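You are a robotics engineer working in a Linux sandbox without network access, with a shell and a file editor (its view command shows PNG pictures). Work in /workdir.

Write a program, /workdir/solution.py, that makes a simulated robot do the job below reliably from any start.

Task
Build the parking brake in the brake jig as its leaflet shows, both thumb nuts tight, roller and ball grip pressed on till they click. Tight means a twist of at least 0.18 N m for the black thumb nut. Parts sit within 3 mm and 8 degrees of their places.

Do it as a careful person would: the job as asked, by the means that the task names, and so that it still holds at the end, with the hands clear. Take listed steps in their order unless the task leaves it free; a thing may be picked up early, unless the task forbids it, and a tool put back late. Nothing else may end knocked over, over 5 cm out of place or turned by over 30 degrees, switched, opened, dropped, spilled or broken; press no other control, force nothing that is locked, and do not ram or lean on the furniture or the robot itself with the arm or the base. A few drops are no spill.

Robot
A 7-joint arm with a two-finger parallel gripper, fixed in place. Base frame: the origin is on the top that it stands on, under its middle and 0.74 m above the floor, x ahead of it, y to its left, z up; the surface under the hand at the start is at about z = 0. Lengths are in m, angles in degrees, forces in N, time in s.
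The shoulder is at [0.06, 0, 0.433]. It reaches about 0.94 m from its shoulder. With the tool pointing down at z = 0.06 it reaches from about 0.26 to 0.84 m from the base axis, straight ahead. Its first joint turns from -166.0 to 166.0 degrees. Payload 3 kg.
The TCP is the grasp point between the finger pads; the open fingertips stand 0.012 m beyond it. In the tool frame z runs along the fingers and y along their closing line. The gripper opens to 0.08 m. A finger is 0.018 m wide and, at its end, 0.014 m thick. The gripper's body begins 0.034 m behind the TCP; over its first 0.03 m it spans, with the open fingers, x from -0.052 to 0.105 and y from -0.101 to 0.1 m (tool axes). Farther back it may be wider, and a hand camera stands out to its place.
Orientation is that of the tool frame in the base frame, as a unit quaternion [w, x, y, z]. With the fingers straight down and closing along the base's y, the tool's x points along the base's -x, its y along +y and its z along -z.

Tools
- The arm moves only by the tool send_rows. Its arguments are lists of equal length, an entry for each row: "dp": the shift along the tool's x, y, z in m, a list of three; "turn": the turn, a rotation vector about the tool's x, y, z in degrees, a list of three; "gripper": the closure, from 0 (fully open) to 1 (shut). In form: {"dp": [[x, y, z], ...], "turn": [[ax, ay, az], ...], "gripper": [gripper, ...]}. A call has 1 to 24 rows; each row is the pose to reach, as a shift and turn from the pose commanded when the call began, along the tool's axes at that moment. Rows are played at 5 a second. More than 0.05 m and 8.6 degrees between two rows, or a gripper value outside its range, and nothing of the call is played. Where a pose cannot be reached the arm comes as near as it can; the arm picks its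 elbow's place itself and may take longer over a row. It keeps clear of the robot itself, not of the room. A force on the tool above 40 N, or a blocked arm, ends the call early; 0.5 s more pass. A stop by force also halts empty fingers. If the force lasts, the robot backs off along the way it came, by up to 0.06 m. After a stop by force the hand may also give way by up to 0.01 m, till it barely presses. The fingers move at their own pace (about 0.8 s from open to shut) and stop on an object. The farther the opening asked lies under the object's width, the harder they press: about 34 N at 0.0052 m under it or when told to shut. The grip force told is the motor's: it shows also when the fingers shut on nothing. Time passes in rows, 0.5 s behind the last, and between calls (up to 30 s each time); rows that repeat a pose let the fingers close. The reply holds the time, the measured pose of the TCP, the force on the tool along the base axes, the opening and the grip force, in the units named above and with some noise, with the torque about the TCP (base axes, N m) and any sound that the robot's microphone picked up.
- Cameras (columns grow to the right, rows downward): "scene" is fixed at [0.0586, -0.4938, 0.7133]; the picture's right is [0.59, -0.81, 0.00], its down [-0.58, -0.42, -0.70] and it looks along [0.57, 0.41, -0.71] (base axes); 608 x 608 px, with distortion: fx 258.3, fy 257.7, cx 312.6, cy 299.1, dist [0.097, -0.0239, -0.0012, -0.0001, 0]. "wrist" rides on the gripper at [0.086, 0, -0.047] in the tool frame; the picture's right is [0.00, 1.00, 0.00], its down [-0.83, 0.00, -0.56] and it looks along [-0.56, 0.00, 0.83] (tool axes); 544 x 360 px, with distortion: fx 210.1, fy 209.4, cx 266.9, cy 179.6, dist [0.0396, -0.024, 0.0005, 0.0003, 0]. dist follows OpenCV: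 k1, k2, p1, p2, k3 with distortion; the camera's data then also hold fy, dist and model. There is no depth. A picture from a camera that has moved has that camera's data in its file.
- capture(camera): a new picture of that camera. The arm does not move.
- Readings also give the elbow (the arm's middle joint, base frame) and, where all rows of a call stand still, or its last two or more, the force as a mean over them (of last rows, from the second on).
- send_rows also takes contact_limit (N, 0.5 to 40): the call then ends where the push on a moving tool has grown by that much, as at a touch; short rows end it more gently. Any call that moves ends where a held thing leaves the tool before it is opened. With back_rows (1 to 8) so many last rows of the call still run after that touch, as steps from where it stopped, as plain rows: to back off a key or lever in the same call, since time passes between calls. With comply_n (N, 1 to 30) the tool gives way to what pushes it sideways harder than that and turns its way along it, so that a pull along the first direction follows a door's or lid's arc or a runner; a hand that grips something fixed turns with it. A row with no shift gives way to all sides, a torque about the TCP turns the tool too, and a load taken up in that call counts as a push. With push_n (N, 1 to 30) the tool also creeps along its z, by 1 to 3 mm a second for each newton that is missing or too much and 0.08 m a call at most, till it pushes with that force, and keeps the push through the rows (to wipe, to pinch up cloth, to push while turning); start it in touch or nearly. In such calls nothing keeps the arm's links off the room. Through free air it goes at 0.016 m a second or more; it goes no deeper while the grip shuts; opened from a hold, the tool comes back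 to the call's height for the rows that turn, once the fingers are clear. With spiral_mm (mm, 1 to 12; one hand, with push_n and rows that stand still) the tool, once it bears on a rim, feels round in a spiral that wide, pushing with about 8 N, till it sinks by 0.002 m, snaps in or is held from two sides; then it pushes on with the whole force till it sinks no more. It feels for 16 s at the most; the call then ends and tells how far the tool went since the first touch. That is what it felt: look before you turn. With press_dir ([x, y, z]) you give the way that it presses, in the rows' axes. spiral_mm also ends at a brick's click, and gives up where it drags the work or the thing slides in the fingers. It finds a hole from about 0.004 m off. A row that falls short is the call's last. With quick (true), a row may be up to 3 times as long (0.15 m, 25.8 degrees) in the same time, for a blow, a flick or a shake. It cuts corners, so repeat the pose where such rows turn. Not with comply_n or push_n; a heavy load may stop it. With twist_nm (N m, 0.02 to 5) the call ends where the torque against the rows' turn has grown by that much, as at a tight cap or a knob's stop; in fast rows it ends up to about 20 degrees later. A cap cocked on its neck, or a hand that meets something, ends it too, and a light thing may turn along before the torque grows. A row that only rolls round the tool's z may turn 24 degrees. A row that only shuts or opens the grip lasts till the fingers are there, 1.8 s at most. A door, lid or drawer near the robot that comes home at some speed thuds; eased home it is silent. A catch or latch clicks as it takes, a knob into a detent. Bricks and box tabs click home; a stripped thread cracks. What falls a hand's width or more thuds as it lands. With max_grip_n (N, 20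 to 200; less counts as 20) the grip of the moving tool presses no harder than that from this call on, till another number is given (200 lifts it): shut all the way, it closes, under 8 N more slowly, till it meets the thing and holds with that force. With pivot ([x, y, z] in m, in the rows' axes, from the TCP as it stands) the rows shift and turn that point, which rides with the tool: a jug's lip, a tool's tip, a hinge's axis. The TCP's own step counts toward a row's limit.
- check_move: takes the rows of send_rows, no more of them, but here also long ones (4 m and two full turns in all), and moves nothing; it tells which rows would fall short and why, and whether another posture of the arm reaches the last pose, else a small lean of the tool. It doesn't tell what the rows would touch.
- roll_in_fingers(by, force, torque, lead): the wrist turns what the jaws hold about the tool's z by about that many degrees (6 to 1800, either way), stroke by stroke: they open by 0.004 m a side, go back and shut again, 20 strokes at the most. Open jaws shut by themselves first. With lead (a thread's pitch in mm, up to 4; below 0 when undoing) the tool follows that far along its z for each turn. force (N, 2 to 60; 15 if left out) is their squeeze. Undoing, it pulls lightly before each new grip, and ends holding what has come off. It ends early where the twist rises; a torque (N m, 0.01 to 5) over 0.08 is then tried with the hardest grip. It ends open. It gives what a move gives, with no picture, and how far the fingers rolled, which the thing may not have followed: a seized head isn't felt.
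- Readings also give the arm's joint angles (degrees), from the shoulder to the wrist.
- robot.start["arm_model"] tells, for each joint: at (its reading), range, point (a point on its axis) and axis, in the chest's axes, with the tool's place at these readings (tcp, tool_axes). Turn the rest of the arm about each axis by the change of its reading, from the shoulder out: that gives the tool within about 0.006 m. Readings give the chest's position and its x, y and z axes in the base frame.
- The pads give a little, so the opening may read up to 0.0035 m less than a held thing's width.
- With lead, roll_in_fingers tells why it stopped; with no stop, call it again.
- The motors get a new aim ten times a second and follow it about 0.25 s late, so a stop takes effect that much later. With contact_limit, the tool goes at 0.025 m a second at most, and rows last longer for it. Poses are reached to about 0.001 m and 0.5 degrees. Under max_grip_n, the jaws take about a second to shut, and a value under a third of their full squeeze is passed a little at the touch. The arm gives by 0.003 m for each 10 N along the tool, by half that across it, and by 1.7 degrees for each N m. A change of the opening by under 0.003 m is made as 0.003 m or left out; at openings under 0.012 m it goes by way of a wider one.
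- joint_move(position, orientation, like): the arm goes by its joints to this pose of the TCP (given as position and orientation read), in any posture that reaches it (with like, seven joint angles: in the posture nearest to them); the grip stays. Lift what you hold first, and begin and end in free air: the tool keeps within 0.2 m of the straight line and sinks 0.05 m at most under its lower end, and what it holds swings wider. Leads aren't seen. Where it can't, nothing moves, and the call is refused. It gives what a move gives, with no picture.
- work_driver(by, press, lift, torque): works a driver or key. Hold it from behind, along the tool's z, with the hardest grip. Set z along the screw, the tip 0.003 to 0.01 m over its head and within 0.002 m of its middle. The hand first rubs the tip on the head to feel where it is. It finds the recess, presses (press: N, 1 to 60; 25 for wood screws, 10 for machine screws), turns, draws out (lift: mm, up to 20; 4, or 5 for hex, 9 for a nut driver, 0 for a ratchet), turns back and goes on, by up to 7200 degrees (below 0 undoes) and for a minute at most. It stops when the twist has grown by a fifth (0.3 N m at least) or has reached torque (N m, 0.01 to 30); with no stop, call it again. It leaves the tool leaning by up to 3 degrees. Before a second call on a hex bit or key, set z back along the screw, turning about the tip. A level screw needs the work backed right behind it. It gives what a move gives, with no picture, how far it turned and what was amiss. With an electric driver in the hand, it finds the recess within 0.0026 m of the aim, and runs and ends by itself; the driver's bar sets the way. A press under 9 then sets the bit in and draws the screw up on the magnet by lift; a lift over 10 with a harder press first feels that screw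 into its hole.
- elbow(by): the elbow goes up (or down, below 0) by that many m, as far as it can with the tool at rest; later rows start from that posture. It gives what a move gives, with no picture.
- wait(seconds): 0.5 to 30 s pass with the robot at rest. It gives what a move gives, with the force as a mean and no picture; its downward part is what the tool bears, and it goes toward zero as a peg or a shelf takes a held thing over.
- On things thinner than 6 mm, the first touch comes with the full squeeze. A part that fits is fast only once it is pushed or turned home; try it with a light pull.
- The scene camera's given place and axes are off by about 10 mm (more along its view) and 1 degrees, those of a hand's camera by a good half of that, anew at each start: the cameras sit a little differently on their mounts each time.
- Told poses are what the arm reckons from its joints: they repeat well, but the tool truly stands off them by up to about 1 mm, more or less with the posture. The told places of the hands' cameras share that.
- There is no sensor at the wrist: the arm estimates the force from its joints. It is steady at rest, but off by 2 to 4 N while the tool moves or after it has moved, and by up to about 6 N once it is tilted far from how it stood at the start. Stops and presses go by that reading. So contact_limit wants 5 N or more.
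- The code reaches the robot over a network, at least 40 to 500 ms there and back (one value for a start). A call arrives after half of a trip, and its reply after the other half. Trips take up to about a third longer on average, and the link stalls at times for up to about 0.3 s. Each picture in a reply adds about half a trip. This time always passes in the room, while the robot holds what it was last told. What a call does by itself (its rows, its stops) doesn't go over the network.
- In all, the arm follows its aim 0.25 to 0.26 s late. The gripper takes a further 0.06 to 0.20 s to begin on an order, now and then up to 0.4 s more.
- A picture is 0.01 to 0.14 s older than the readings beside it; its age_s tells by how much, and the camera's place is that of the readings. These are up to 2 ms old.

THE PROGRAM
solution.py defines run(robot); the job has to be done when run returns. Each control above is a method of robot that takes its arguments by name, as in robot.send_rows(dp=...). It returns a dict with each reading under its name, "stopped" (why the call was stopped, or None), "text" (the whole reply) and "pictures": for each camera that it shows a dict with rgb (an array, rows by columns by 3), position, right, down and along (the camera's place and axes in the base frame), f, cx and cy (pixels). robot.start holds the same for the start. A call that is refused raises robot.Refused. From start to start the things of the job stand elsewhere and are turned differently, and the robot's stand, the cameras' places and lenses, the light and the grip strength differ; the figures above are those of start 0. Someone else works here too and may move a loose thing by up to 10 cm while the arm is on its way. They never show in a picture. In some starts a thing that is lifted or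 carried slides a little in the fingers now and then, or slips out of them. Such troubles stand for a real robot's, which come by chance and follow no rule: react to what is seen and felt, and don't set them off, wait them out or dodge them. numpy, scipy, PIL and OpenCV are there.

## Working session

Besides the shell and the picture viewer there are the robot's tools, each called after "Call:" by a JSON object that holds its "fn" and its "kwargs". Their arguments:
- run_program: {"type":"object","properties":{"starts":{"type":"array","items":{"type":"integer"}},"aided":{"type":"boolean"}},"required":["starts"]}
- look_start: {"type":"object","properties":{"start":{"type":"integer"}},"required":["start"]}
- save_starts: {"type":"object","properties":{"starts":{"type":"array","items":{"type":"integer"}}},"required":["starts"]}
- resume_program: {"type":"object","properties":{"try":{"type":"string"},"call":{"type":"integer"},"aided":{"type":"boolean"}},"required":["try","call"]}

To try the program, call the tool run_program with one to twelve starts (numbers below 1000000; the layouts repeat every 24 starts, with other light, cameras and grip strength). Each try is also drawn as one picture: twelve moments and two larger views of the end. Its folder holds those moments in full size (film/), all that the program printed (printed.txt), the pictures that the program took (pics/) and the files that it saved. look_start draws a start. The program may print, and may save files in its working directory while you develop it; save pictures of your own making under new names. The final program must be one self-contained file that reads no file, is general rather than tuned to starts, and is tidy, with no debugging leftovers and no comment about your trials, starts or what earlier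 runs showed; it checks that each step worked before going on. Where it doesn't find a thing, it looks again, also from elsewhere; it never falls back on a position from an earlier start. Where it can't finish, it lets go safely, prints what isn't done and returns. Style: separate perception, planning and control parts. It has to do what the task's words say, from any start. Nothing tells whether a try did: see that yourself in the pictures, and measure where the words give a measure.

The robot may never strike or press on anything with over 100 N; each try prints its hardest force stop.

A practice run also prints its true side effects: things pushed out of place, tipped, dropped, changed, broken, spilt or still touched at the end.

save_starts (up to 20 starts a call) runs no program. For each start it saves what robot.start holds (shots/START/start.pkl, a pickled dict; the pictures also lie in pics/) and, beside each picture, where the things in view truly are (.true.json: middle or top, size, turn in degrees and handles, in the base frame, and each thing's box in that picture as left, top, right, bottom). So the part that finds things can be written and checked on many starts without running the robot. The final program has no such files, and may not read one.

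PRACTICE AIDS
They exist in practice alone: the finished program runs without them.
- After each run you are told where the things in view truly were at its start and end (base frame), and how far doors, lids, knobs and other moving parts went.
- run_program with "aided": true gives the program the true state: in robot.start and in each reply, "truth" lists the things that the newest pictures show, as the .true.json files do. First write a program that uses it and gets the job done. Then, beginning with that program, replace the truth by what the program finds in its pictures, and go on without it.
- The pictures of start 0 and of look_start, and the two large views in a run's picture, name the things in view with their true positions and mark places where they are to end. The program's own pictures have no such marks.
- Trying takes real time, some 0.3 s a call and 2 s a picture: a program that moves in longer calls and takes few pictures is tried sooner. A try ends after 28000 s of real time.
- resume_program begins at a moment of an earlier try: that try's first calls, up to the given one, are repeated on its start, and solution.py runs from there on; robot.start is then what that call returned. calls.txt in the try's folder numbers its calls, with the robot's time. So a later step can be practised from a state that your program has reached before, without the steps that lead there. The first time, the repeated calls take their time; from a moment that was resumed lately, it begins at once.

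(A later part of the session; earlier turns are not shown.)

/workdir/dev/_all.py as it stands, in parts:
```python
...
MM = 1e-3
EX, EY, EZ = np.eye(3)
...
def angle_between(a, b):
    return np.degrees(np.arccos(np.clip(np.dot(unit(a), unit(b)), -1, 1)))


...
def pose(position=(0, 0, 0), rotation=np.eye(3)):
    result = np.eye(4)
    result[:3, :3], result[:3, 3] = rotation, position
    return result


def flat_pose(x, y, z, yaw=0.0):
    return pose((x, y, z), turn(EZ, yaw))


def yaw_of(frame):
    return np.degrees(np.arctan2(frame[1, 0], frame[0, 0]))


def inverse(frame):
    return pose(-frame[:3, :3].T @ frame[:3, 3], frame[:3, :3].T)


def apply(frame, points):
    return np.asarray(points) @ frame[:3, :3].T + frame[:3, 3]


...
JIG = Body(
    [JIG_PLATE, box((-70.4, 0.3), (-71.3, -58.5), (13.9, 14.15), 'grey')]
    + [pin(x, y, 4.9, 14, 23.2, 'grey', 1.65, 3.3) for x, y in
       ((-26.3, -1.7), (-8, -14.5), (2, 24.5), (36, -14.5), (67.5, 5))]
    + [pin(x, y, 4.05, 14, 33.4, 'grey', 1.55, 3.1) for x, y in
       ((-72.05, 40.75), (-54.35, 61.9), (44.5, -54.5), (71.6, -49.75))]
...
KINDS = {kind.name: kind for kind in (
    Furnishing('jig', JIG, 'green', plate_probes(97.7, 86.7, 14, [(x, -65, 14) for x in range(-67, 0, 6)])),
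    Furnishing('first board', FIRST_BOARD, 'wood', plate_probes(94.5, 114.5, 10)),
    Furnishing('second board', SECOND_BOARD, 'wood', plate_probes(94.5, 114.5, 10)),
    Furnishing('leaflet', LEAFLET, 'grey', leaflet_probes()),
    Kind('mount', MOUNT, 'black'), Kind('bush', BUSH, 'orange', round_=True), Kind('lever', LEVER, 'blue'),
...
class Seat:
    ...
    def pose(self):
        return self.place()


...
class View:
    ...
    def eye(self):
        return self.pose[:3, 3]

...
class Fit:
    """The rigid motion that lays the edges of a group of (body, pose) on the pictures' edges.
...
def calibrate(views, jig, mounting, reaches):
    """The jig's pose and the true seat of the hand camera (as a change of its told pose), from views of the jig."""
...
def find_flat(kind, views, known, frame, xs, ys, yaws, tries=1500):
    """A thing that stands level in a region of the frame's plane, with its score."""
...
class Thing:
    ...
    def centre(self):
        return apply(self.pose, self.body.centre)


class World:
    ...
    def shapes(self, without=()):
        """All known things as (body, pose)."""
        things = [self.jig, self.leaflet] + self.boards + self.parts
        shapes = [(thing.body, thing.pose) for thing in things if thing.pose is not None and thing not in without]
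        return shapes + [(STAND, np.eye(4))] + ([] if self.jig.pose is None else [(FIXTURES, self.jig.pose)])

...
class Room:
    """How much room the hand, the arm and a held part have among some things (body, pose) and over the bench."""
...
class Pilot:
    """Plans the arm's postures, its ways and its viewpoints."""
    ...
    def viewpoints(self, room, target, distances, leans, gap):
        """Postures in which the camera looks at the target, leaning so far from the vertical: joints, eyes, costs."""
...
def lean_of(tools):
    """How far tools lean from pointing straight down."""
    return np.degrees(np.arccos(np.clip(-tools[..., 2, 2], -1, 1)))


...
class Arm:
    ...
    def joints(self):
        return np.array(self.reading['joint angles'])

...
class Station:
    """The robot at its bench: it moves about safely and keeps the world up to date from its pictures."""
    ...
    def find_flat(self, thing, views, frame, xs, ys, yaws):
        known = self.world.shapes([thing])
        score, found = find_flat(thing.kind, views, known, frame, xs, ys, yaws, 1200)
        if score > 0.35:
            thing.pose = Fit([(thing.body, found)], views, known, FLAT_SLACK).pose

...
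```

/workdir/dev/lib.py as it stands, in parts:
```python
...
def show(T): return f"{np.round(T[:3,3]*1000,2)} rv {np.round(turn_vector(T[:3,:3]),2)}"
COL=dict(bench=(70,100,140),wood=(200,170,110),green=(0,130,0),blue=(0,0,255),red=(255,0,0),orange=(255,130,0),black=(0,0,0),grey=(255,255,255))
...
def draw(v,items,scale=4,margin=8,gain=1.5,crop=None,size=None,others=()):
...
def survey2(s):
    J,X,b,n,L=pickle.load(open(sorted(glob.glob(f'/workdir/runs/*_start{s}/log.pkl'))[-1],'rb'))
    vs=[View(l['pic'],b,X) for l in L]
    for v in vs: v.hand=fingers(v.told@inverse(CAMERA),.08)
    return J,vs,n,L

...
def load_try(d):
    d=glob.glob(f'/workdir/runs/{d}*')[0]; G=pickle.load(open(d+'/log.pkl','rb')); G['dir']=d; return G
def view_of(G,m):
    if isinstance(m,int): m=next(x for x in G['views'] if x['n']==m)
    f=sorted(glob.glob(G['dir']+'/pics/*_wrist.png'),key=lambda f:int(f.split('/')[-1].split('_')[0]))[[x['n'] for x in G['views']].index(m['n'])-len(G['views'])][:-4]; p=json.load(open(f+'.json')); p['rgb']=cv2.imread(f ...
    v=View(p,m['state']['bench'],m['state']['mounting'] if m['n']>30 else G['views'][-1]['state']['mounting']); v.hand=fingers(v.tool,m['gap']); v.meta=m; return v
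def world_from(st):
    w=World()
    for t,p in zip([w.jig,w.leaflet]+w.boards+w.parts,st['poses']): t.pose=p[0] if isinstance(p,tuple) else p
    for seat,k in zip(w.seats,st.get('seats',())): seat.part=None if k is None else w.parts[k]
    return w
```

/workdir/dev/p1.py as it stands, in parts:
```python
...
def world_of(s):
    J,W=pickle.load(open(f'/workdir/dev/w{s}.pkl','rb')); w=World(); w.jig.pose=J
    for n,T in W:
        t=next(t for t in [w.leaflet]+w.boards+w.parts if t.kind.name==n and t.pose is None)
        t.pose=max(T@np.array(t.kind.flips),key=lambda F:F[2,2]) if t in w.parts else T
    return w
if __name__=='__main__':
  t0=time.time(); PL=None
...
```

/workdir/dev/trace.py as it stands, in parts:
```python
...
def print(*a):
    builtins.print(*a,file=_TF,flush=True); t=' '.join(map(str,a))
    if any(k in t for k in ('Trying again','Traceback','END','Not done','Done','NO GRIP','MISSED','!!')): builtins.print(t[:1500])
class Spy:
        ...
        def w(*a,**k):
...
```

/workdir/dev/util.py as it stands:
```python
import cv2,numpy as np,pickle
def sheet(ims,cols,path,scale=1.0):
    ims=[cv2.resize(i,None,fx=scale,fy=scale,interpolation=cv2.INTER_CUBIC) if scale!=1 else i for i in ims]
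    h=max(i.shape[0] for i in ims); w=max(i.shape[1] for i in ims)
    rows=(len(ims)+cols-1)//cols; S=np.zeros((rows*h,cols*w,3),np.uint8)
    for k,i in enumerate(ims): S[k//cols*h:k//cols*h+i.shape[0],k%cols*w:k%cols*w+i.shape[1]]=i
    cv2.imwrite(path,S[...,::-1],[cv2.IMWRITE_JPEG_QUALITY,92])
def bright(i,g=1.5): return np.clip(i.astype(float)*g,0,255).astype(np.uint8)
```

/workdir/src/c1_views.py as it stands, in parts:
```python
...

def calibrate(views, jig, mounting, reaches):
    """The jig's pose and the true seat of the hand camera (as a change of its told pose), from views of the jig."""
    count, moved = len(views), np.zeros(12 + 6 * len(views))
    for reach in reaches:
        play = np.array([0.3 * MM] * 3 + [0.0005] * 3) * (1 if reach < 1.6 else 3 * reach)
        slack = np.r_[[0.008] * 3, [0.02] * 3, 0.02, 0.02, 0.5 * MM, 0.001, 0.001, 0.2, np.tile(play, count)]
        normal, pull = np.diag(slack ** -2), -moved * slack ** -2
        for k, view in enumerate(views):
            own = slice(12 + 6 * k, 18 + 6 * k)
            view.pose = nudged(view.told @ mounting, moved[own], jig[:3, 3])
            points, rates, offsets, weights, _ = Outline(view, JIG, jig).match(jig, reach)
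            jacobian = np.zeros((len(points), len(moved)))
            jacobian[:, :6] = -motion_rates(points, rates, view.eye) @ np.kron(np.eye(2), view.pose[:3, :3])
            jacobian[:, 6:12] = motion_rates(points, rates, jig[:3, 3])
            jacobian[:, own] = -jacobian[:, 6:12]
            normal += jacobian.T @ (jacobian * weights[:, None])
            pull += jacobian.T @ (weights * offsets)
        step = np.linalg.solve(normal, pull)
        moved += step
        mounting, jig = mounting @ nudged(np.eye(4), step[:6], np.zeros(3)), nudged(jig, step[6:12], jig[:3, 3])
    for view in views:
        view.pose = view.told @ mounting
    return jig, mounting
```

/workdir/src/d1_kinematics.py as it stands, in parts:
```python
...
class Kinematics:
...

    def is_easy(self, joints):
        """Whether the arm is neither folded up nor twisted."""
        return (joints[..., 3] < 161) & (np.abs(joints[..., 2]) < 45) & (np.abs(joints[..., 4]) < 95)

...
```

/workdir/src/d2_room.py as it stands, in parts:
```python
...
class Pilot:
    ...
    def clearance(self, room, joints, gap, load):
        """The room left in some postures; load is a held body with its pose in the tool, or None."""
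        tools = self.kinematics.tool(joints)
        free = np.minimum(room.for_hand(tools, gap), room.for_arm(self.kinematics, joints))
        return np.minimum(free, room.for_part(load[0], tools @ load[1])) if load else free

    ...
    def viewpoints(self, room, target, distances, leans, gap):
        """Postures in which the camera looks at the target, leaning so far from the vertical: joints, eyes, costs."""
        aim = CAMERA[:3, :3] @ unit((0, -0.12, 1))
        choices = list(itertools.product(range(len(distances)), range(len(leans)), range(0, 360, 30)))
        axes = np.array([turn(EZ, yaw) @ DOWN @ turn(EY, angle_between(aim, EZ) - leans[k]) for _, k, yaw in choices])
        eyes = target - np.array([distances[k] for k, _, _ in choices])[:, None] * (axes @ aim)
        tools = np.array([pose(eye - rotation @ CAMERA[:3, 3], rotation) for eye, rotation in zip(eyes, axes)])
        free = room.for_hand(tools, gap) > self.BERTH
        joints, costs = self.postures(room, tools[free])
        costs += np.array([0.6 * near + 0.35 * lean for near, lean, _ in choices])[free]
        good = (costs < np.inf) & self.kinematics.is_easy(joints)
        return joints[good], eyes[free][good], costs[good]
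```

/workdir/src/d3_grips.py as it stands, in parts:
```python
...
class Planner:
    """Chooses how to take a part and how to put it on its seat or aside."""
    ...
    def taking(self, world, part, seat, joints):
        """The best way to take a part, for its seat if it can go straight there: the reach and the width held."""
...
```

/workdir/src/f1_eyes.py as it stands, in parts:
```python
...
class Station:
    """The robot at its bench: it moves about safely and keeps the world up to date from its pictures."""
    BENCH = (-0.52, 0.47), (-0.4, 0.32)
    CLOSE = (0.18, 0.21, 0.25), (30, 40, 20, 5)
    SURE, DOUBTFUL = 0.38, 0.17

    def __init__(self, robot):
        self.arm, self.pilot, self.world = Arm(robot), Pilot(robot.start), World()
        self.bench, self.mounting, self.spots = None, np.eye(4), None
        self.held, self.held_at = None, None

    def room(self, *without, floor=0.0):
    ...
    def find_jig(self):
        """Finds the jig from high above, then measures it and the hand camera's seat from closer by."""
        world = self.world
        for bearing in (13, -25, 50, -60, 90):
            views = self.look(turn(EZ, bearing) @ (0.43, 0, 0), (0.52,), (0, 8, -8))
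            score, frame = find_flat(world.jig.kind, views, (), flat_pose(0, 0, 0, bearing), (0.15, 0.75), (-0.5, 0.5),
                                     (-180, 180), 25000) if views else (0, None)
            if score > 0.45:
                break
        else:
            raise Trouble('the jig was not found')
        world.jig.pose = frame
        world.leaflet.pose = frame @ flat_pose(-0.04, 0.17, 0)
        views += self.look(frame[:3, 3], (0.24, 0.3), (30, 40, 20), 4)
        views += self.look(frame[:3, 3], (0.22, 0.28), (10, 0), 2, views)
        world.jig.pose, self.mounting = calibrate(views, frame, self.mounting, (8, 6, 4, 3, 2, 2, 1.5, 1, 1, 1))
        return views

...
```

View /workdir/runs/019_start12/film.png

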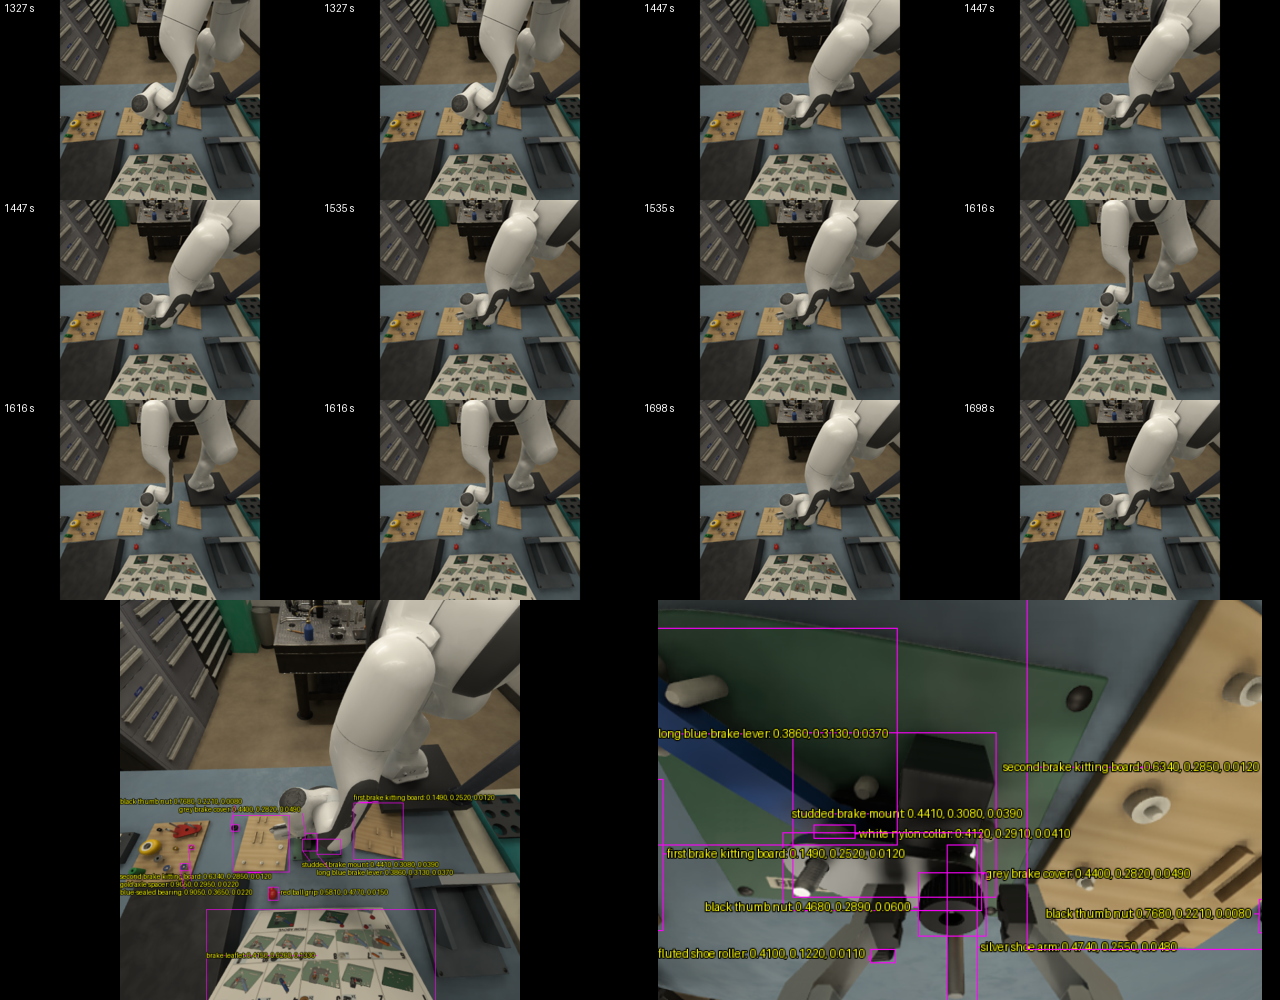

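```bash
cd /workdir/dev && cat > t33.py <<'EOF'
from lib import *
G=load_try('016_start13'); st=G['states'][484]; w=world_from(st); pilot=Pilot(pickle.load(open('/workdir/shots/13/start.pkl','rb')))
p=next(p for p in w.parts if p.name=='mount'); print(p.centre, show(w.jig.pose))
room=Room(w.shapes(),.06)
for D,L in (Station.CLOSE,((.18,.21,.25,.3),(30,40,20,5,50,60))):
    j,e,c=pilot.viewpoints(room,p.centre,D,L,.08); print(len(j)); 
    for a,b,cc in list(zip(j,e,c))[:40]: print(a.round(),(b-p.centre).round(2),cc.round(1))
pilot.kinematics.is_easy=lambda j: np.ones(j.shape[:-1],bool)
j,e,c=pilot.viewpoints(room,p.centre,*Station.CLOSE,.08); print(len(j)); 
for k in np.argsort(c)[:30]: print(j[k].round(),(e[k]-p.centre).round(2),c[k].round(1))
print([ (c['n'],c['r']['joint angles']) for c in G['calls'] if 478<c['n']<490 and 'joint angles' in c['r']])
EOF
OMP_NUM_THREADS=1 python3 t33.py; head -40 ../runs/016_start13/trace.txt | cut -c1-200
```

```text
[ 0.27 -0.01  0.04] [500.72 -93.64   3.57] rv [ -0.21   0.12 -44.97]
0
22
[ -15.   13.    2.  157.   13.   42. -175.] [ 0.14 -0.08  0.09] 2.0
[  -0.   14.   -2.  156.   -1.   43. -181.] [ 0.16 -0.    0.09] 1.9
[  10.   13.   -2.  158.  -17.   41. -186.] [0.14 0.08 0.09] 2.0
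[ -26.    9.    0.  159.   27.   42. -170.] [ 0.09 -0.16  0.1 ] 2.6
[ -19.   12.    5.  153.   10.   46. -174.] [ 0.16 -0.09  0.1 ] 2.5
[  -0.   13.   -1.  152.   -1.   48. -181.] [ 0.18 -0.    0.1 ] 2.5
[  14.   12.   -3.  154.  -14.   46. -187.] [0.16 0.09 0.11] 2.6
[  -3.    1.  -11.  159.   10.   42. -172.] [ 0.17 -0.1   0.16] 2.8
[   0.    2.   -2.  158.   -1.   43. -181.] [ 0.19 -0.    0.16] 2.8
[  15.    0.   -5.  160.  -12.   41. -190.] [0.17 0.1  0.16] 2.8
[ -26.    8.   -3.  155.   22.   48. -169.] [ 0.11 -0.19  0.12] 3.2
[ -18.   12.    2.  148.    9.   52. -174.] [ 0.19 -0.11  0.12] 3.1
[  -0.   13.   -1.  146.   -1.   54. -181.] [ 0.22 -0.    0.12] 3.1
[  11.   12.    1.  149.  -12.   52. -187.] [0.19 0.11 0.13] 3.2
[  33.    7.   -6.  157.  -23.   46. -193.] [0.11 0.19 0.12] 3.3
[ -23.   -5.   -6.  160.   15.   46. -162.] [ 0.11 -0.2   0.19] 3.4
[   0.    1.   -2.  151.   -1.   50. -181.] [ 0.23 -0.    0.19] 3.4
[  44.   -1.  -32.  154.  -10.   49. -190.] [0.2  0.11 0.19] 3.7
[ -32.    8.   -1.  149.   17.   55. -168.] [ 0.13 -0.23  0.15] 3.8
[ -17.   13.   -0.  140.    8.   59. -174.] [ 0.22 -0.13  0.15] 3.7
[  -0.   15.   -1.  138.   -1.   60. -181.] [ 0.26 -0.    0.15] 3.7
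[  18.   12.   -3.  141.   -9.   58. -188.] [0.22 0.13 0.15] 3.8
116
[ -0.   7.  -2. 165.  -1.  30.  -1.] [-0.02  0.    0.18] 1.3
[ -8.   7.  -1. 166.  16.  29.   5.] [-0.01  0.01  0.18] 1.4
[  1.   6.   3. 167. -21.  29.  -6.] [-0.01 -0.01  0.18] 1.5
[ -7.   5.  -7. 169.  39.  27.   8.] [-0.01  0.01  0.18] 2.0
[-12.  -0.  10. 167.  -1.  36.  -1.] [-0.02  0.    0.21] 2.0
[ -7.  -1.  -3. 168.  13.  35.   8.] [-0.02  0.01  0.21] 2.2
[  3.   5.   6. 170. -44.  26.  -8.] [-0.01 -0.01  0.18] 2.2
[ -5.  -2.  10. 169. -16.  35. -10.] [-0.02 -0.01  0.21] 2.3
[  -1.   -9.   -2.  170.   -1.   32. -181.] [ 0.16 -0.    0.19] 2.4
[ -10.  -10.   -1.  171.    8.   31. -168.] [ 0.14 -0.08  0.19] 2.6
[ -1. -10.  -1. 168.  -1.  45.  -1.] [-0.02  0.    0.25] 2.7
[ 13.  16.  22. 166. 110. -17.  14.] [0.   0.12 0.14] 2.8
[ -11.   17.  -27.  164. -114.  -20.  -13.] [-0.   -0.12  0.14] 2.8
[  18.  -11.  -13.  171.  -15.   32. -192.] [0.14 0.08 0.19] 2.8
[  -6.    9.  -22.  169. -113.   -6.   26.] [-0.05 -0.08  0.16] 2.9
[  6.   8.  16. 170. 112.  -5. -30.] [-0.05  0.08  0.16] 2.9
[ -9. -12.  -2. 169.  10.  44.  11.] [-0.02  0.01  0.25] 2.9
[-15.  11.  34. 167. 118. -10.  -8.] [0.   0.09 0.16] 2.9
[  11.   12.  -37.  166. -118.  -11.    4.] [ 0.   -0.09  0.16] 2.9
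[ -22.    8.   -6.  169. -116.   -3.   59.] [-0.08 -0.04  0.16] 3.0
[ 17.   8.   4. 170. 117.  -3. -66.] [-0.08  0.05  0.16] 3.0
[-26.  14.  44. 165. 119. -13.  17.] [0.05 0.08 0.16] 3.0
[  6. -12.   1. 170. -13.  44. -13.] [-0.02 -0.01  0.25] 3.0
[  23.   15.  -46.  165. -118.  -14.  -24.] [ 0.04 -0.08  0.16] 3.0
[-37.  17.  52. 164. 118. -16.  46.] [0.08 0.05 0.16] 3.1
[  33.   18.  -54.  164. -117.  -16.  -52.] [ 0.08 -0.04  0.16] 3.1
[-44.  19.  57. 164. 117. -17.  74.] [ 0.09 -0.    0.16] 3.2
[-100.   23.   76.  171.  -61.   31. -142.] [ 0.12 -0.    0.14] 3.4
[-61.  -5.  48. 171.  37.  34.  11.] [-0.01  0.02  0.21] 3.4
[-108.   29.   75.  171.  -64.   31. -118.] [ 0.1  -0.06  0.14] 3.5
[(479, [-14.0, 12.3, 2.5, 143.6, 0.0, 21.8, -191.4]), (480, [-14.0, 12.2, 2.5, 143.6, 0.0, 21.8, -191.3]), (482, [-12.3, 10.1, -2.7, 146.1, -4.5, 23.3, -100.9]), (483, [-12.3, 10.2, -2.6, 146.1, -4.5, 23.3, -101.0]), (485, [42.4, -2.5, 2.1, 146.4, -5.7, 53.2, -11.1]), (486, [42.4, -2.4, 2.1, 146.3, -5.6, 53.2, -11.3]), (488, [35.3, -3.1, -3.8, 141.2, -4.6, 51.1, -10.2]), (489, [21.8, 12.2, -3.0, 136.1, -3.8, 49.0, -8.2])]
#0 t0 cpu4 take_stock 
    saw link score 0.55/0.51 [ 323. -142.   22.] err[ 0.42 -0.18  3.82] tilt 0/0
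    saw cover score 0.76/0.60 [282. -86.  21.] err[-0.53 -1.37  3.85] tilt 0/0
    saw collar score 0.46/0.35 [ 240. -199.   24.] err[ 0.04 -1.    3.82] tilt 0/0
    saw collar score 0.48/0.43 [ 208. -153.   24.] err[0.65 0.41 3.77] tilt 0/0
    saw lever score 0.56/0.47 [-139.  178.   19.] err[ 1.27 -0.2   3.52] tilt 5/5
    saw ball grip score 0.65/0.59 [11.  1. 33.] err[ 0.33 -1.03  5.31] tilt 123/123
    saw bush score 0.57/0.56 [-6. 41. 22.] err[ 0.48 -0.8   4.28] tilt 0/0
    saw bush score 0.26/0.26 [-341.  -87.    5.] err[ 2.   -0.24  2.  ] tilt 10/0
    saw mount score 0.53/0.30 [-220. -103.   35.] err[2.3  0.85 4.33] tilt 0/0
    saw roller score 0.69/0.56 [ 20. 139.  13.] err[ 1.06 -0.27  4.97] tilt 89/89
    saw thumb nut score 0.65/0.54 [111. 150.  10.] err[ 0.31 -0.36  5.06] tilt 0/0
    saw thumb nut score 0.47/0.35 [-94.  15.  24.] err[2.06 0.47 5.21] tilt 4/0
    saw shoe arm score 0.55/0.26 [ -15. -146.   23.] err[ 0.61 -0.22  4.08] tilt 0/0
#125 t276 cpu104 build_in mount
  #125 t276 cpu104 take ball grip
    saw ball grip score 0.68/0.68 [12.  1. 32.] err[ 1.   -1.08  4.71] tilt 123/123
    grip lean 18 ways 1 w 31.4 cost 18.4 q[-38.  36.  18. 138. -10.  -7.  14.]
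    sight [-0.05  1.12  0.17] err[0.96 0.04 4.88] tilt 122/123
    #146 in hand share 0.51 moved [0.01 2.48 0.65] rv[ 0. -0. -0.] gap 28.6
  #146 t313 cpu105 put_aside 
    #150 in hand share 0.65 moved [-0.01  0.01 -0.12] rv[ 0.  0. -0.] gap 28.5
    #152 send_rows {'contact_limit': 7} p[ 415.2 -308.6   26.9] F[ 1.   0.3 -0.5] M[ 0.04  0.19 -0.02] gap28.5 turn: [160.0, -230.0] / stopped in row 10: touch's line, as far along as the tool got
  #154 t328 cpu105 build_in mount
  #154 t328 cpu105 take bush
    saw bush score 0.56/0.56 [-6. 42. 22.] err[1.24 0.05 4.78] tilt 0/0
    grip lean 0 ways 1 w 11.8 cost 6.2 q[-13.  29.  -1. 140.   2.  11.  90.]
    sight [ 1.33 -2.06 -0.03] err[ 2.57 -2.01  4.76] tilt 0/0
    #175 in hand share 0.47 SWUNG moved [-2.45  2.71  2.83] rv[0.2 6.6 0. ] gap 11.0
  #175 t366 cpu109 put_aside 
    #178 in hand share 0.39 SWUNG moved [-6.51  0.66  5.47] rv[-0.5  5.7  0.1] gap 11.0
    #180 send_rows {'contact_limit': 7} p[ 345.2 -357.5   23.7] F[1.8 0.7 0.6] M[-0.17  0.21 -0.12] gap11.0 turn: [100.0, -340.0] / stopped in row 11: touch's line, as far along as the tool got
  #182 t380 cpu109 build_in mount
  #182 t380 cpu109 take thumb nut
    saw thumb nut score 0.46/0.35 [-95.  14.  23.] err[0.59 0.1  4.58] tilt 0/0
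    grip lean 0 ways 1 w 25.6 cost 6.1 q[ -7.  27.   0. 147.  -1.   6.  33.]
    sight [ 1.69  1.17 -0.07] err[2.28 1.27 4.52] tilt 0/0
    #203 in hand share 0.19 moved [0.01 2.05 0.43] rv[-0. -0. -0.] gap 24.9
  #203 t421 cpu113 put_aside 
    #207 in hand share 0.61 moved [0.   0.45 0.02] rv[-0. -0. -0.] gap 24.9
```

```bash
cd /workdir/dev && cat > t34.py <<'EOF'
from lib import *
import _all
for name in ('016_start13','016_start12','015_start13','015_start12','014_start5'):
    G=load_try(name); ms=[m for m in G['views'] if m['tags'][0].startswith('take_stock')]
    st=ms[-1]['state']; J=st['poses'][0]; J=J[0] if isinstance(J,tuple) else J
    print(name,len(ms),'jig',show(J),'mount',show(st['mounting']))
    m=next(m for m in ms if not np.allclose(m['state']['mounting'],np.eye(4))); J0=m['state']['poses'][0]; J0=J0[0] if isinstance(J0,tuple) else J0
    print('   first',show(J0),show(m['state']['mounting']), 'leans',[int(lean_of(m['tool'])) for m in ms[:20]])
    print('   feet',sorted(t['foot_top_z'][0] for t in ms[0]['truth'])[:4])
EOF
OMP_NUM_THREADS=1 python3 t34.py; python3 - <<'EOF'
import json,glob
for s in range(24):
    t=json.load(open(glob.glob(f'/workdir/shots/{s}/pics/*scene*.true.json')[0])); t=t if isinstance(t,list) else t.get('things',t)
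    print(s,min(x['foot_top_z'][0] for x in t if 'foot_top_z' in x),end='; ')
EOF
```

```text
016_start13 40 jig [500.72 -93.64   3.57] rv [ -0.21   0.12 -44.97] mount [-5.91  1.8  -0.35] rv [ 0.59 -0.34  0.15]
   first [502.16 -91.74   3.53] rv [ -0.16   0.13 -44.21] [-5.66  3.23  0.01] rv [ 0.78 -0.1  -0.62] leans [27, 2, 2, 12, 12, 17, 17, 17, 17, 17, 17, 17, 17, 17, 17, 27, 27, 17, 17, 2]
   feet [0.0, 0.0, 0.0, 0.0]
016_start12 43 jig [420.77 285.    -0.32] rv [ 0.02  0.02 -0.04] mount [ 0.85 -1.37 -0.8 ] rv [ 0.23  0.02 -0.11]
   first [420.77 285.01  -0.16] rv [ 0.    0.03 -0.1 ] [ 1.04 -1.5  -0.87] rv [ 0.18 -0.02 -0.08] leans [27, 2, 2, 12, 12, 17, 17, 2, 17, 17, 17, 17, 17, 17, 17, 27, 27, 17, 17, 2]
   feet [-0.003, -0.001, 0.0, 0.0]
015_start13 16 jig [499.95 -94.6    0.81] rv [  0.11   0.34 -44.66] mount [-7.01  1.82 -1.74] rv [ 0.71 -0.07 -0.05]
   first [499.95 -94.6    0.81] rv [  0.11   0.34 -44.66] [-7.01  1.82 -1.74] rv [ 0.71 -0.07 -0.05] leans [27, 2, 2, 12, 12, 17, 17, 2, 17, 17, 17, 17, 17, 17, 17, 27]
   feet [0.0, 0.0, 0.0, 0.0]
015_start12 30 jig [420.94 285.2   -0.06] rv [-0.08  0.12 -0.42] mount [ 1.66 -0.47 -3.96] rv [ 0.25 -0.1   0.28]
   first [420.94 285.2   -0.06] rv [-0.08  0.12 -0.42] [ 1.66 -0.47 -3.96] rv [ 0.25 -0.1   0.28] leans [27, 2, 2, 12, 12, 17, 17, 2, 17, 17, 17, 17, 17, 17, 17, 17, 7, 17, 17, 17]
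   feet [-0.003, -0.001, 0.0, 0.0]
014_start5 45 jig [ 284.37 -120.79    0.38] rv [ -0.02   0.24 -89.83] mount [-0.23  0.18 -1.54] rv [-0.36  0.09 -0.16]
   first [ 284.37 -120.79    0.38] rv [ -0.02   0.24 -89.83] [-0.23  0.18 -1.54] rv [-0.36  0.09 -0.16] leans [27, 12, 12, 12, 12, 17, 17, 2, 17, 17, 17, 17, 17, 17, 27, 17, 27, 27, 17, 2]
   feet [0.0, 0.0, 0.0, 0.0]
0 -0.003; 1 -0.008; 2 -0.001; 3 -0.003; 4 -0.001; 5 0.0; 6 -0.003; 7 -0.005; 8 -0.006; 9 -0.001; 10 -0.009; 11 -0.006; 12 -0.003; 13 0.0; 14 -0.003; 15 -0.003; 16 0.0; 17 -0.003; 18 -0.008; 19 -0.003; 20 -0.003; 21 0.0; 22 -0.003; 23 -0.003; 
```

```bash
cd /workdir/dev && cat > t35.py <<'EOF'
from lib import *
import _all
G=load_try(sys.argv[1]); ms=[m for m in G['views'] if m['tags'][0].startswith('take_stock')][:21]
vs=[view_of(G,m) for m in ms]; n=next(k for k,m in enumerate(ms) if not np.allclose(m['state']['mounting'],np.eye(4)))
J0=ms[1]['state']['poses'][0]; print(n,show(J0))
for v in vs: v.pose=v.told
for R in ((8,),(8,6),(8,6,4),(8,6,4,3,2,2),(8,6,4,3,2,2,1.5,1,1,1),(8,8,6,6,4,4,3,3,2,2,1.5,1,1,1),(4,3,2,2,1.5,1,1,1)):
    J,X=calibrate(vs[:n],J0,np.eye(4),R); print(R,show(J),'|',show(X),[round(Fit([(JIG,J)],[v],reaches=()).share,2) for v in vs[:n]])
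J,X=calibrate(vs[:n],J0,np.eye(4),(8,6,4,3,2,2,1.5,1,1,1))
sheet([draw(v,[(JIG,J)],size=600) for v in vs[1:n]],3,'/workdir/dev/v/a.png') if 'sheet' in globals() else 0
EOF
cat util.py; OMP_NUM_THREADS=1 python3 t35.py 016_start13
```

```text
import cv2,numpy as np,pickle
def sheet(ims,cols,path,scale=1.0):
    ims=[cv2.resize(i,None,fx=scale,fy=scale,interpolation=cv2.INTER_CUBIC) if scale!=1 else i for i in ims]
    h=max(i.shape[0] for i in ims); w=max(i.shape[1] for i in ims)
    rows=(len(ims)+cols-1)//cols; S=np.zeros((rows*h,cols*w,3),np.uint8)
    for k,i in enumerate(ims): S[k//cols*h:k//cols*h+i.shape[0],k%cols*w:k%cols*w+i.shape[1]]=i
    cv2.imwrite(path,S[...,::-1],[cv2.IMWRITE_JPEG_QUALITY,92])
def bright(i,g=1.5): return np.clip(i.astype(float)*g,0,255).astype(np.uint8)
7 [507.03 -87.05   0.  ] rv [  0.     0.   -44.46]
(8,) [505.63 -87.91  -0.01] rv [  0.01  -0.01 -41.91] | [ 0.82  0.63 -0.79] rv [ 0.21 -0.31 -2.76] [np.float64(0.14), np.float64(0.29), np.float64(0.05), np.float64(0.03), np.float64(0.06), np.float64(0.03), np.float64(0.05)]
(8, 6) [505.67 -88.19  -0.01] rv [  0.02  -0.03 -41.07] | [ 0.92 -0.6   0.16] rv [ 0.11 -0.46 -3.81] [np.float64(0.07), np.float64(0.21), np.float64(0.07), np.float64(0.04), np.float64(0.05), np.float64(0.03), np.float64(0.04)]
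(8, 6, 4) [505.81 -88.73  -0.02] rv [ -0.04  -0.08 -41.46] | [ 2.51 -2.03  0.61] rv [-0.16 -0.9  -3.74] [np.float64(0.08), np.float64(0.21), np.float64(0.05), np.float64(0.04), np.float64(0.05), np.float64(0.05), np.float64(0.04)]
(8, 6, 4, 3, 2, 2) [504.88 -89.54   0.17] rv [ -0.25   0.06 -42.55] | [-2.91  1.96  0.82] rv [ 0.45 -0.13 -2.35] [np.float64(0.2), np.float64(0.17), np.float64(0.03), np.float64(0.07), np.float64(0.09), np.float64(0.08), np.float64(0.1)]
(8, 6, 4, 3, 2, 2, 1.5, 1, 1, 1) [502.16 -91.74   3.53] rv [ -0.16   0.13 -44.21] | [-5.66  3.23  0.01] rv [ 0.78 -0.1  -0.62] [np.float64(0.55), np.float64(0.27), np.float64(0.13), np.float64(0.06), np.float64(0.14), np.float64(0.13), np.float64(0.24)]
(8, 8, 6, 6, 4, 4, 3, 3, 2, 2, 1.5, 1, 1, 1) [500.04 -94.27   2.41] rv [  0.05   0.04 -44.95] | [-7.41  0.95  0.43] rv [ 0.58 -0.14  0.21] [np.float64(0.59), np.float64(0.54), np.float64(0.25), np.float64(0.16), np.float64(0.32), np.float64(0.18), np.float64(0.56)]
(4, 3, 2, 2, 1.5, 1, 1, 1) [507.17 -84.35   4.21] rv [ -0.07   0.14 -44.06] | [-0.13  6.59 -3.34] rv [ 0.58  0.14 -0.74] [np.float64(0.52), np.float64(0.12), np.float64(0.02), np.float64(0.05), np.float64(0.05), np.float64(0.04), np.float64(0.05)]
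```

```bash
cd /workdir && python3 - <<'EOF'
import re
p='src/c1_views.py'; s=open(p).read()
old=s[s.index('def calibrate('):]
new='''def calibrate(views, jig, mounting, reaches, seen_at=()):
    """The jig's pose and the true seat of the hand camera (as a change of its told pose), from views of the jig.
    seen_at may tell roughly where each view by itself puts the jig."""
    count, moved = len(views), np.zeros(12 + 6 * len(views))
    jig = flat_pose(*jig[:2, 3], 0, yaw_of(jig))
    for k, frame in enumerate(seen_at):
        moved[12 + 6 * k:15 + 6 * k] = jig[:3, 3] - frame[:3, 3]
    for reach in reaches:
        play = np.array([0.3 * MM] * 3 + [0.0005] * 3) * (1 if reach < 1.6 else 3 * reach)
        slack = np.r_[[0.008] * 3, [0.02] * 3, 0.02, 0.02, 0.15 * MM, 0.0005, 0.0005, 0.2, np.tile(play, count)]
'''
new+=old[old.index('        normal, pull = np.diag'):]
open(p,'w').write(s.replace(old,new))
EOF
cd dev && cat > t36.py <<'EOF'
from lib import *
def logs():
    for name in ('016_start13','016_start12','015_start13','014_start5'):
        G=load_try(name); ms=[m for m in G['views'] if m['tags'][0].startswith('take_stock')][:7]
        yield name,[view_of(G,m) for m in ms]
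    for s in list(range(48,60))+[63,65,67,71,74,75,79,82]:
        J,vs,n,L=survey2(s); yield s,vs[:7]
for name,vs in logs():
    for v in vs: v.pose=v.told
    t=time.time(); kind=KINDS['jig']
    sc,J0=find_flat(kind,vs[:1],(),flat_pose(0,0,0,13),(0.15,0.75),(-0.5,0.5),(-180,180),25000)
    seen=[find_flat(kind,[v],(),J0,(-.025,.025),(-.025,.025),(-3,3),300)[1] for v in vs]
    J,X=calibrate(vs,J0,np.eye(4),(6,6,4,4,3,3,2,2,1.5,1,1,1),seen); sh=[Fit([(JIG,J)],[v],reaches=()).share for v in vs]
    J2,X2=calibrate(vs,J,X,(3,2,1.5,1,1,1)); 
    print(name,round(sc,2),show(J),'|',show(X),np.round(sh,2),'again',np.round((J2-J)[:3,3]*1000,1),np.round((X2-X)[:3,3]*1000,1),round(time.time()-t,1),flush=True)
EOF
OMP_NUM_THREADS=1 python3 t36.py
```

```text
016_start13 0.77 [498.98 -95.9    0.04] rv [  0.01  -0.   -44.91] | [-8.9  -1.59  2.39] rv [ 0.52 -0.1   0.15] [0.59 0.57 0.64 0.53 0.7  0.57 0.6 ] again [-0.  0.  0.] [ 0. -0.  0.] 0.9
016_start12 0.76 [420.77 284.99  -0.02] rv [ 0.    0.01 -0.08] | [ 1.01 -1.41 -0.98] rv [ 0.19 -0.01 -0.1 ] [0.59 0.58 0.59 0.55 0.68 0.53 0.54] again [ 0. -0. -0.] [ 0. -0.  0.] 0.9
015_start13 0.78 [498.97 -96.     0.03] rv [  0.03  -0.   -44.98] | [-8.91 -1.63  2.25] rv [ 0.51 -0.14  0.23] [0.6  0.61 0.65 0.55 0.74 0.58 0.64] again [-0.  0.  0.] [ 0.  0. -0.] 0.9
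014_start5 0.77 [ 284.49 -120.48    0.07] rv [ -0.01  -0.   -89.63] | [-1.25 -0.37  1.76] rv [-0.22  0.19 -0.36] [0.5  0.47 0.64 0.46 0.46 0.57 0.57] again [-0.  0. -0.] [0. 0. 0.] 0.9
48 0.72 [362.82 -38.87   0.05] rv [   0.01    0.03 -134.72] | [ 1.03 -1.91 -9.15] rv [ 0.68 -0.52  0.06] [0.52 0.57 0.57 0.57 0.59 0.57 0.6 ] again [0. 0. 0.] [ 0. -0. -0.] 0.9
49 0.78 [399.46  -3.93   0.02] rv [   0.02   -0.02 -135.11] | [0.19 3.12 6.03] rv [-0.11  0.26 -0.08] [0.52 0.58 0.52 0.52 0.45 0.57 0.58] again [ 0.  0. -0.] [ 0. -0.  0.] 0.9
50 0.67 [498.9  -96.49   0.09] rv [  0.01  -0.01 -45.14] | [ 0.86 -0.38 -7.5 ] rv [0.11 0.44 0.22] [0.47 0.46 0.48 0.51 0.5  0.44 0.42] again [-0.  0. -0.] [-0.  0. -0.] 0.9
51 0.78 [471.37 234.7   -0.  ] rv [ 0.01 -0.02  0.2 ] | [0.23 1.39 5.36] rv [-0.32  0.13  0.5 ] [0.57 0.63 0.61 0.7  0.65 0.63 0.6 ] again [ 0. -0. -0.] [ 0.  0. -0.] 0.9
52 0.76 [398.21  -3.5    0.04] rv [  -0.02    0.   -134.26] | [ 2.07  3.53 -5.8 ] rv [ 0.21  0.86 -0.95] [0.58 0.63 0.58 0.58 0.6  0.64 0.6 ] again [0. 0. 0.] [-0.  0. -0.] 0.9
53 0.75 [ 284.39 -120.46    0.01] rv [  0.    -0.01 -89.9 ] | [ -0.3   -0.96 -13.47] rv [0.3  0.41 0.13] [0.52 0.58 0.58 0.56 0.51 0.58 0.61] again [-0.  0.  0.] [ 0.  0. -0.] 0.9
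54 0.74 [419.94 284.4    0.04] rv [-0.04 -0.   -0.22] | [ 7.94 -2.15 10.25] rv [0.43 0.09 0.49] [0.55 0.57 0.58 0.57 0.62 0.7  0.63] again [-0.  0. -0.] [0. 0. 0.] 0.9
55 0.75 [284.13 279.05   0.02] rv [ -0.02  -0.   -90.15] | [-0.11  2.01 -0.56] rv [-0.16 -0.07  0.29] [0.6  0.68 0.61 0.6  0.63 0.62 0.59] again [ 0. -0. -0.] [ 0.  0. -0.] 0.9
56 0.72 [469.71 134.11   0.04] rv [-0.01 -0.01  0.11] | [ 0.84 -0.48 -1.43] rv [0.13 0.01 0.15] [0.55 0.52 0.53 0.47 0.47 0.52 0.52] again [ 0. -0. -0.] [-0.  -0.1 -0. ] 0.9
57 0.76 [284.76 279.8   -0.01] rv [ -0.01  -0.   -90.37] | [-0.15  2.56  0.45] rv [-0.33 -0.27 -0.09] [0.6  0.53 0.69 0.57 0.58 0.6  0.6 ] again [ 0. -0.  0.] [ 0.  0. -0.] 0.9
58 0.78 [363.34 -39.1    0.03] rv [  -0.01    0.   -134.82] | [-2.58  0.6   7.26] rv [ 0.23  0.23 -0.96] [0.56 0.57 0.58 0.56 0.58 0.63 0.64] again [ 0.1 -0.  -0. ] [ 0.1 -0.   0.1] 0.9
59 0.71 [419.65 184.56   0.04] rv [-0.01  0.01 -0.03] | [-3.08  6.07  0.33] rv [0.29 0.73 0.72] [0.54 0.56 0.55 0.66 0.57 0.62 0.64] again [ 0. -0.  0.] [ 0. -0.  0.] 0.9
63 0.65 [285.44 279.73   0.01] rv [  0.02  -0.01 -90.21] | [-2.06  0.97  2.6 ] rv [ 0.63 -0.3   0.3 ] [0.45 0.35 0.48 0.51 0.48 0.46 0.47] again [ 0.  0. -0.] [0. 0. 0.] 0.9
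65 0.75 [399.87  -3.72   0.06] rv [   0.04    0.   -134.83] | [ 2.47 -2.5   0.49] rv [ 0.36 -0.19 -0.41] [0.54 0.46 0.58 0.52 0.5  0.56 0.52] again [-0. -0. -0.] [ 0.  -0.1  0.1] 0.9
67 0.78 [470.85 234.49  -0.02] rv [-0.01  0.   -0.  ] | [-5.09 -2.48 -0.7 ] rv [-0.06  0.22 -0.22] [0.54 0.61 0.58 0.51 0.71 0.52 0.57] again [0. 0. 0.] [-0.1 -0.1  0.1] 0.9
71 0.75 [420.28 285.35  -0.04] rv [-0.02  0.01 -0.02] | [ 8.83 -3.66 -5.98] rv [-0.35  0.04 -0.1 ] [0.57 0.63 0.59 0.59 0.62 0.58 0.55] again [ 0.  0. -0.] [ 0. -0. -0.] 0.9
74 0.71 [498.86 -95.57  -0.03] rv [  0.    -0.04 -44.98] | [ 6.    1.17 -5.26] rv [-0.16  0.24  0.09] [0.6  0.58 0.61 0.55 0.7  0.57 0.59] again [-0. -0.  0.] [ 0.  0. -0.] 0.9
75 0.77 [469.35 235.37  -0.05] rv [ 0.02  0.03 -0.03] | [-3.41 -1.63  9.67] rv [0.4  0.43 0.28] [0.51 0.6  0.65 0.49 0.68 0.52 0.57] again [-0. -0. -0.] [-0.  0.  0.] 0.9
79 0.75 [284.21 280.2   -0.11] rv [  0.05   0.05 -90.13] | [ 1.13 -1.84  6.42] rv [-0.36 -0.13  0.09] [0.47 0.48 0.57 0.44 0.43 0.57 0.51] again [ 0.  0. -0.] [-0. -0.  0.] 0.9
82 0.78 [364.81 -38.5   -0.02] rv [   0.09    0.01 -135.02] | [ 0.75 -5.04 -3.77] rv [ 0.6  -0.28  0.5 ] [0.59 0.6  0.63 0.63 0.64 0.64 0.62] again [-0. -0.  0.] [ 0.   0.1 -0. ] 0.9
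```

```bash
cd /workdir && python3 - <<'EOF'
p='src/f1_eyes.py'; s=open(p).read()
s=s.replace('''        world.jig.pose, self.mounting = calibrate(views, frame, self.mounting, (8, 6, 4, 3, 2, 2, 1.5, 1, 1, 1))
''','''        seen_at = [find_flat(world.jig.kind, [view], (), frame, (-0.025, 0.025), (-0.025, 0.025), (-3, 3), 300)[1]
                   for view in views]
        world.jig.pose, self.mounting = calibrate(views, frame, self.mounting, (6, 6, 4, 4, 3, 3, 2, 2, 1.5, 1, 1, 1), seen_at)
''')
s=s.replace("CLOSE = (0.18, 0.21, 0.25), (30, 40, 20, 5)","CLOSE = (0.18, 0.21, 0.25), (30, 40, 20, 5, 52)")
open(p,'w').write(s)
p='src/d1_kinematics.py'; s=open(p).read()
s=s.replace('''    def is_easy(self, joints):
        """Whether the arm is neither folded up nor twisted."""
        return (joints[..., 3] < 161) &''','''    def is_easy(self, joints, fold=161):
        """Whether the arm is neither folded up nor twisted."""
        return (joints[..., 3] < fold) &''')
open(p,'w').write(s)
p='src/d2_room.py'; s=open(p).read()
s=s.replace('''for near, lean, _ in choices])[free]
        good = (costs < np.inf) & self.kinematics.is_easy(joints)''','''for near, lean, _ in choices])[free] + 2 * (joints[:, 3] > 161)
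        good = (costs < np.inf) & self.kinematics.is_easy(joints, 168)''')
open(p,'w').write(s)
EOF
cd dev && cat > p3.py <<'EOF'
"""why no grip"""
from p1 import *
import collections
def setup(s):
    w=world_of(s); st=pickle.load(open(f'/workdir/shots/{s%24}/start.pkl','rb')); pilot=Pilot(st); return w,pilot,np.array(st['joint angles'])
PL=None
for arg in sys.argv[1:]:
    s,name=arg.split(':'); s=int(s); w,pilot,q=setup(s); PL=PL or Planner(pilot); PL.pilot=pilot
    for p in [p for p in w.parts if p.name.startswith(name) and p.pose is not None]:
        C=collections.Counter(); ex={}
        def count(obj,n):
            f=getattr(type(obj),n).__get__(obj)
            def g(*a,**k):
                r=f(*a,**k); C[n,r is not None]+=1
                if r is None: ex.setdefault(n,a)
                return r
            setattr(obj,n,g)
        count(PL,'reach'); count(pilot,'route'); count(pilot,'follow'); t=time.time()
        r,wd=PL.taking(w,p,None,q)
        print(s,p.name,'at',p.centre*1000,'r',round(np.hypot(*p.centre[:2]),2),'jig',apply(inverse(w.jig.pose),p.centre)*1000,'tilt',round(angle_between(p.pose[:3,2],EZ)),dict(C),'OK' if r else 'NO',round(time.time()-t,1), r and (lean_of(r.tool).round(),r.joints.round()))
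        if 'route' in ex: print('   goal',ex['route'][2].round(),'free',pilot.clearance(ex['route'][0],np.array(ex['route'][1:3]),.03,None)*1000)
EOF
OMP_NUM_THREADS=1 python3 p3.py 26:shoe 26:thumb 28:cover 28:roller 30:lever 34:ball 35:ball 38:bush 39:link 39:cover 40:roller 43:ball 44:thumb 47:mount
```

```text
26 shoe arm at [368.21 215.87  41.34] r 0.43 jig [-312.35  129.09   41.21] tilt 17 {('follow', True): 105, ('reach', True): 88, ('route', False): 88, ('reach', False): 32} NO 20.5 None
   goal [   3.   27.   23.  151.    3.   11. -126.] free [30.   3.2]
26 thumb nut at [488.16 -37.89  21.09] r 0.49 jig [-48.48  33.37  21.07] tilt 0 {('follow', True): 2, ('reach', True): 1, ('route', True): 1} OK 1.2 (np.float64(0.0), array([-11.,  29.,   0., 142.,  -0.,   9.,  58.]))
26 thumb nut at [ 790.  -114.     7.8] r 0.8 jig [219.46 191.88   8.16] tilt 0 {('reach', False): 4} NO 1.0 None
28 cover at [ 212.25 -176.82   20.97] r 0.28 jig [255.22  -9.75  21.27] tilt 4 {} NO 5.2 None
28 roller at [ 388.52 -277.54   14.15] r 0.48 jig [201.95 186.16  14.54] tilt 93 {} NO 1.6 None
30 lever at [111.01 358.65  29.2 ] r 0.38 jig [-308.75   72.83   27.68] tilt 16 {('follow', True): 27, ('reach', True): 18, ('route', False): 17, ('follow', False): 9, ('reach', False): 3, ('route', True): 1} OK 3.9 (np.float64(15.0), array([ 43.,  31.,  30., 150.,  -2.,   0.,  84.]))
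   goal [ 92.  25. -10. 151. -41.  16.  50.] free [30.   20.56]
34 ball grip at [ 188.95 -343.49   18.11] r 0.39 jig [338.85  91.19  19.64] tilt 79 {} NO 0.6 None
35 ball grip at [620.82 363.52  20.83] r 0.72 jig [199.53 181.03  22.2 ] tilt 124 {} NO 0.9 None
38 bush at [508. 407.   7.] r 0.65 jig [ 87.14 122.14   7.48] tilt 0 {('follow', True): 2, ('reach', True): 1, ('route', True): 1} OK 1.5 (np.float64(0.0), array([39., 51.,  1., 97., -2., 32., 20.]))
38 bush at [ 31. 319.   7.] r 0.32 jig [-389.87   34.24    5.93] tilt 0 {} NO 1.3 None
39 link at [164.   12.7  22. ] r 0.16 jig [ 267.37 -120.31   21.99] tilt 0 {} NO 15.7 None
39 cover at [234.04  14.3   20.97] r 0.23 jig [265.73 -50.27  21.05] tilt 4 {} NO 4.8 None
40 roller at [ 356.45 -191.41   13.09] r 0.4 jig [371.39  71.39  15.13] tilt 91 {} NO 1.8 None
43 ball grip at [684.69 397.12  19.07] r 0.79 jig [212.71 164.18  20.01] tilt 83 {('reach', False): 4} NO 0.6 None
44 thumb nut at [ 197.35 -380.92   10.14] r 0.43 jig [359.33 124.64  12.08] tilt 0 {('follow', True): 51, ('reach', True): 31, ('route', False): 31} NO 10.3 None
   goal [-42.  32. -23. 144. 139.  31.  27.] free [30.    5.53]
44 thumb nut at [ 147.58 -304.37   10.  ] r 0.34 jig [340.34  35.33  11.66] tilt 0 {('follow', True): 12, ('reach', True): 6, ('route', False): 5, ('route', True): 1} OK 3.0 (np.float64(10.0), array([-102.,   29.,   17.,  162.,   -9.,   -8.,   82.]))
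   goal [-74.  26.  -0. 156.  -2.  -2.  -2.] free [30.   16.51]
47 mount at [ 57.1  307.18  33.22] r 0.31 jig [-364.11   18.92   32.04] tilt 15 {('follow', True): 69, ('reach', True): 47, ('route', False): 47, ('reach', False): 11, ('follow', False): 25} NO 13.1 None
   goal [  61.   24.   25.  155. -122.   26.  -65.] free [30.   25.41]
```

```bash
cd /workdir/dev && cat > plan_draw.py <<'EOF'
from p1 import *
def topdown(w,size=640,extra=(),span=1.3,label=''):
    im=np.full((size,size,3),235,np.uint8); back=inverse(w.jig.pose)
    def px(P): P=apply(back,P); return np.round(np.c_[(P[:,0]/span+.5)*size,(.55-P[:,1]/span)*size]).astype(np.int32)
    C=dict(COL,**{'grey':(150,150,150)}); items=[]
    for body,T in w.shapes():
        for so in body.solids: items.append((apply(T,so.corners)[:,2].max(),so,T))
    for z,so,T in sorted(items,key=lambda i:i[0]):
        h=cv2.convexHull(px(apply(T,so.corners)))
        if so.material and z<.1: cv2.fillConvexPoly(im,h,C[so.material])
        else: cv2.polylines(im,[h],True,(120,0,120),1); cv2.putText(im,f'{z*1000:.0f}',tuple(int(v) for v in h[0,0]),0,.35,(120,0,120))
    for body,T in extra:
        for so in body.solids: cv2.polylines(im,[cv2.convexHull(px(apply(T,so.corners)))],True,(255,0,255),1)
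    cv2.putText(im,label,(5,20),0,.7,(0,0,0),2); return im
if __name__=='__main__':
    sheet([topdown(world_of(int(s)),label=f'{s}({int(s)%24})') for s in sys.argv[1:]],3,'v/a.png')
EOF
OMP_NUM_THREADS=1 python3 plan_draw.py 26 28 34 35 38 39 40 44 47
```

```text
(no output)
```

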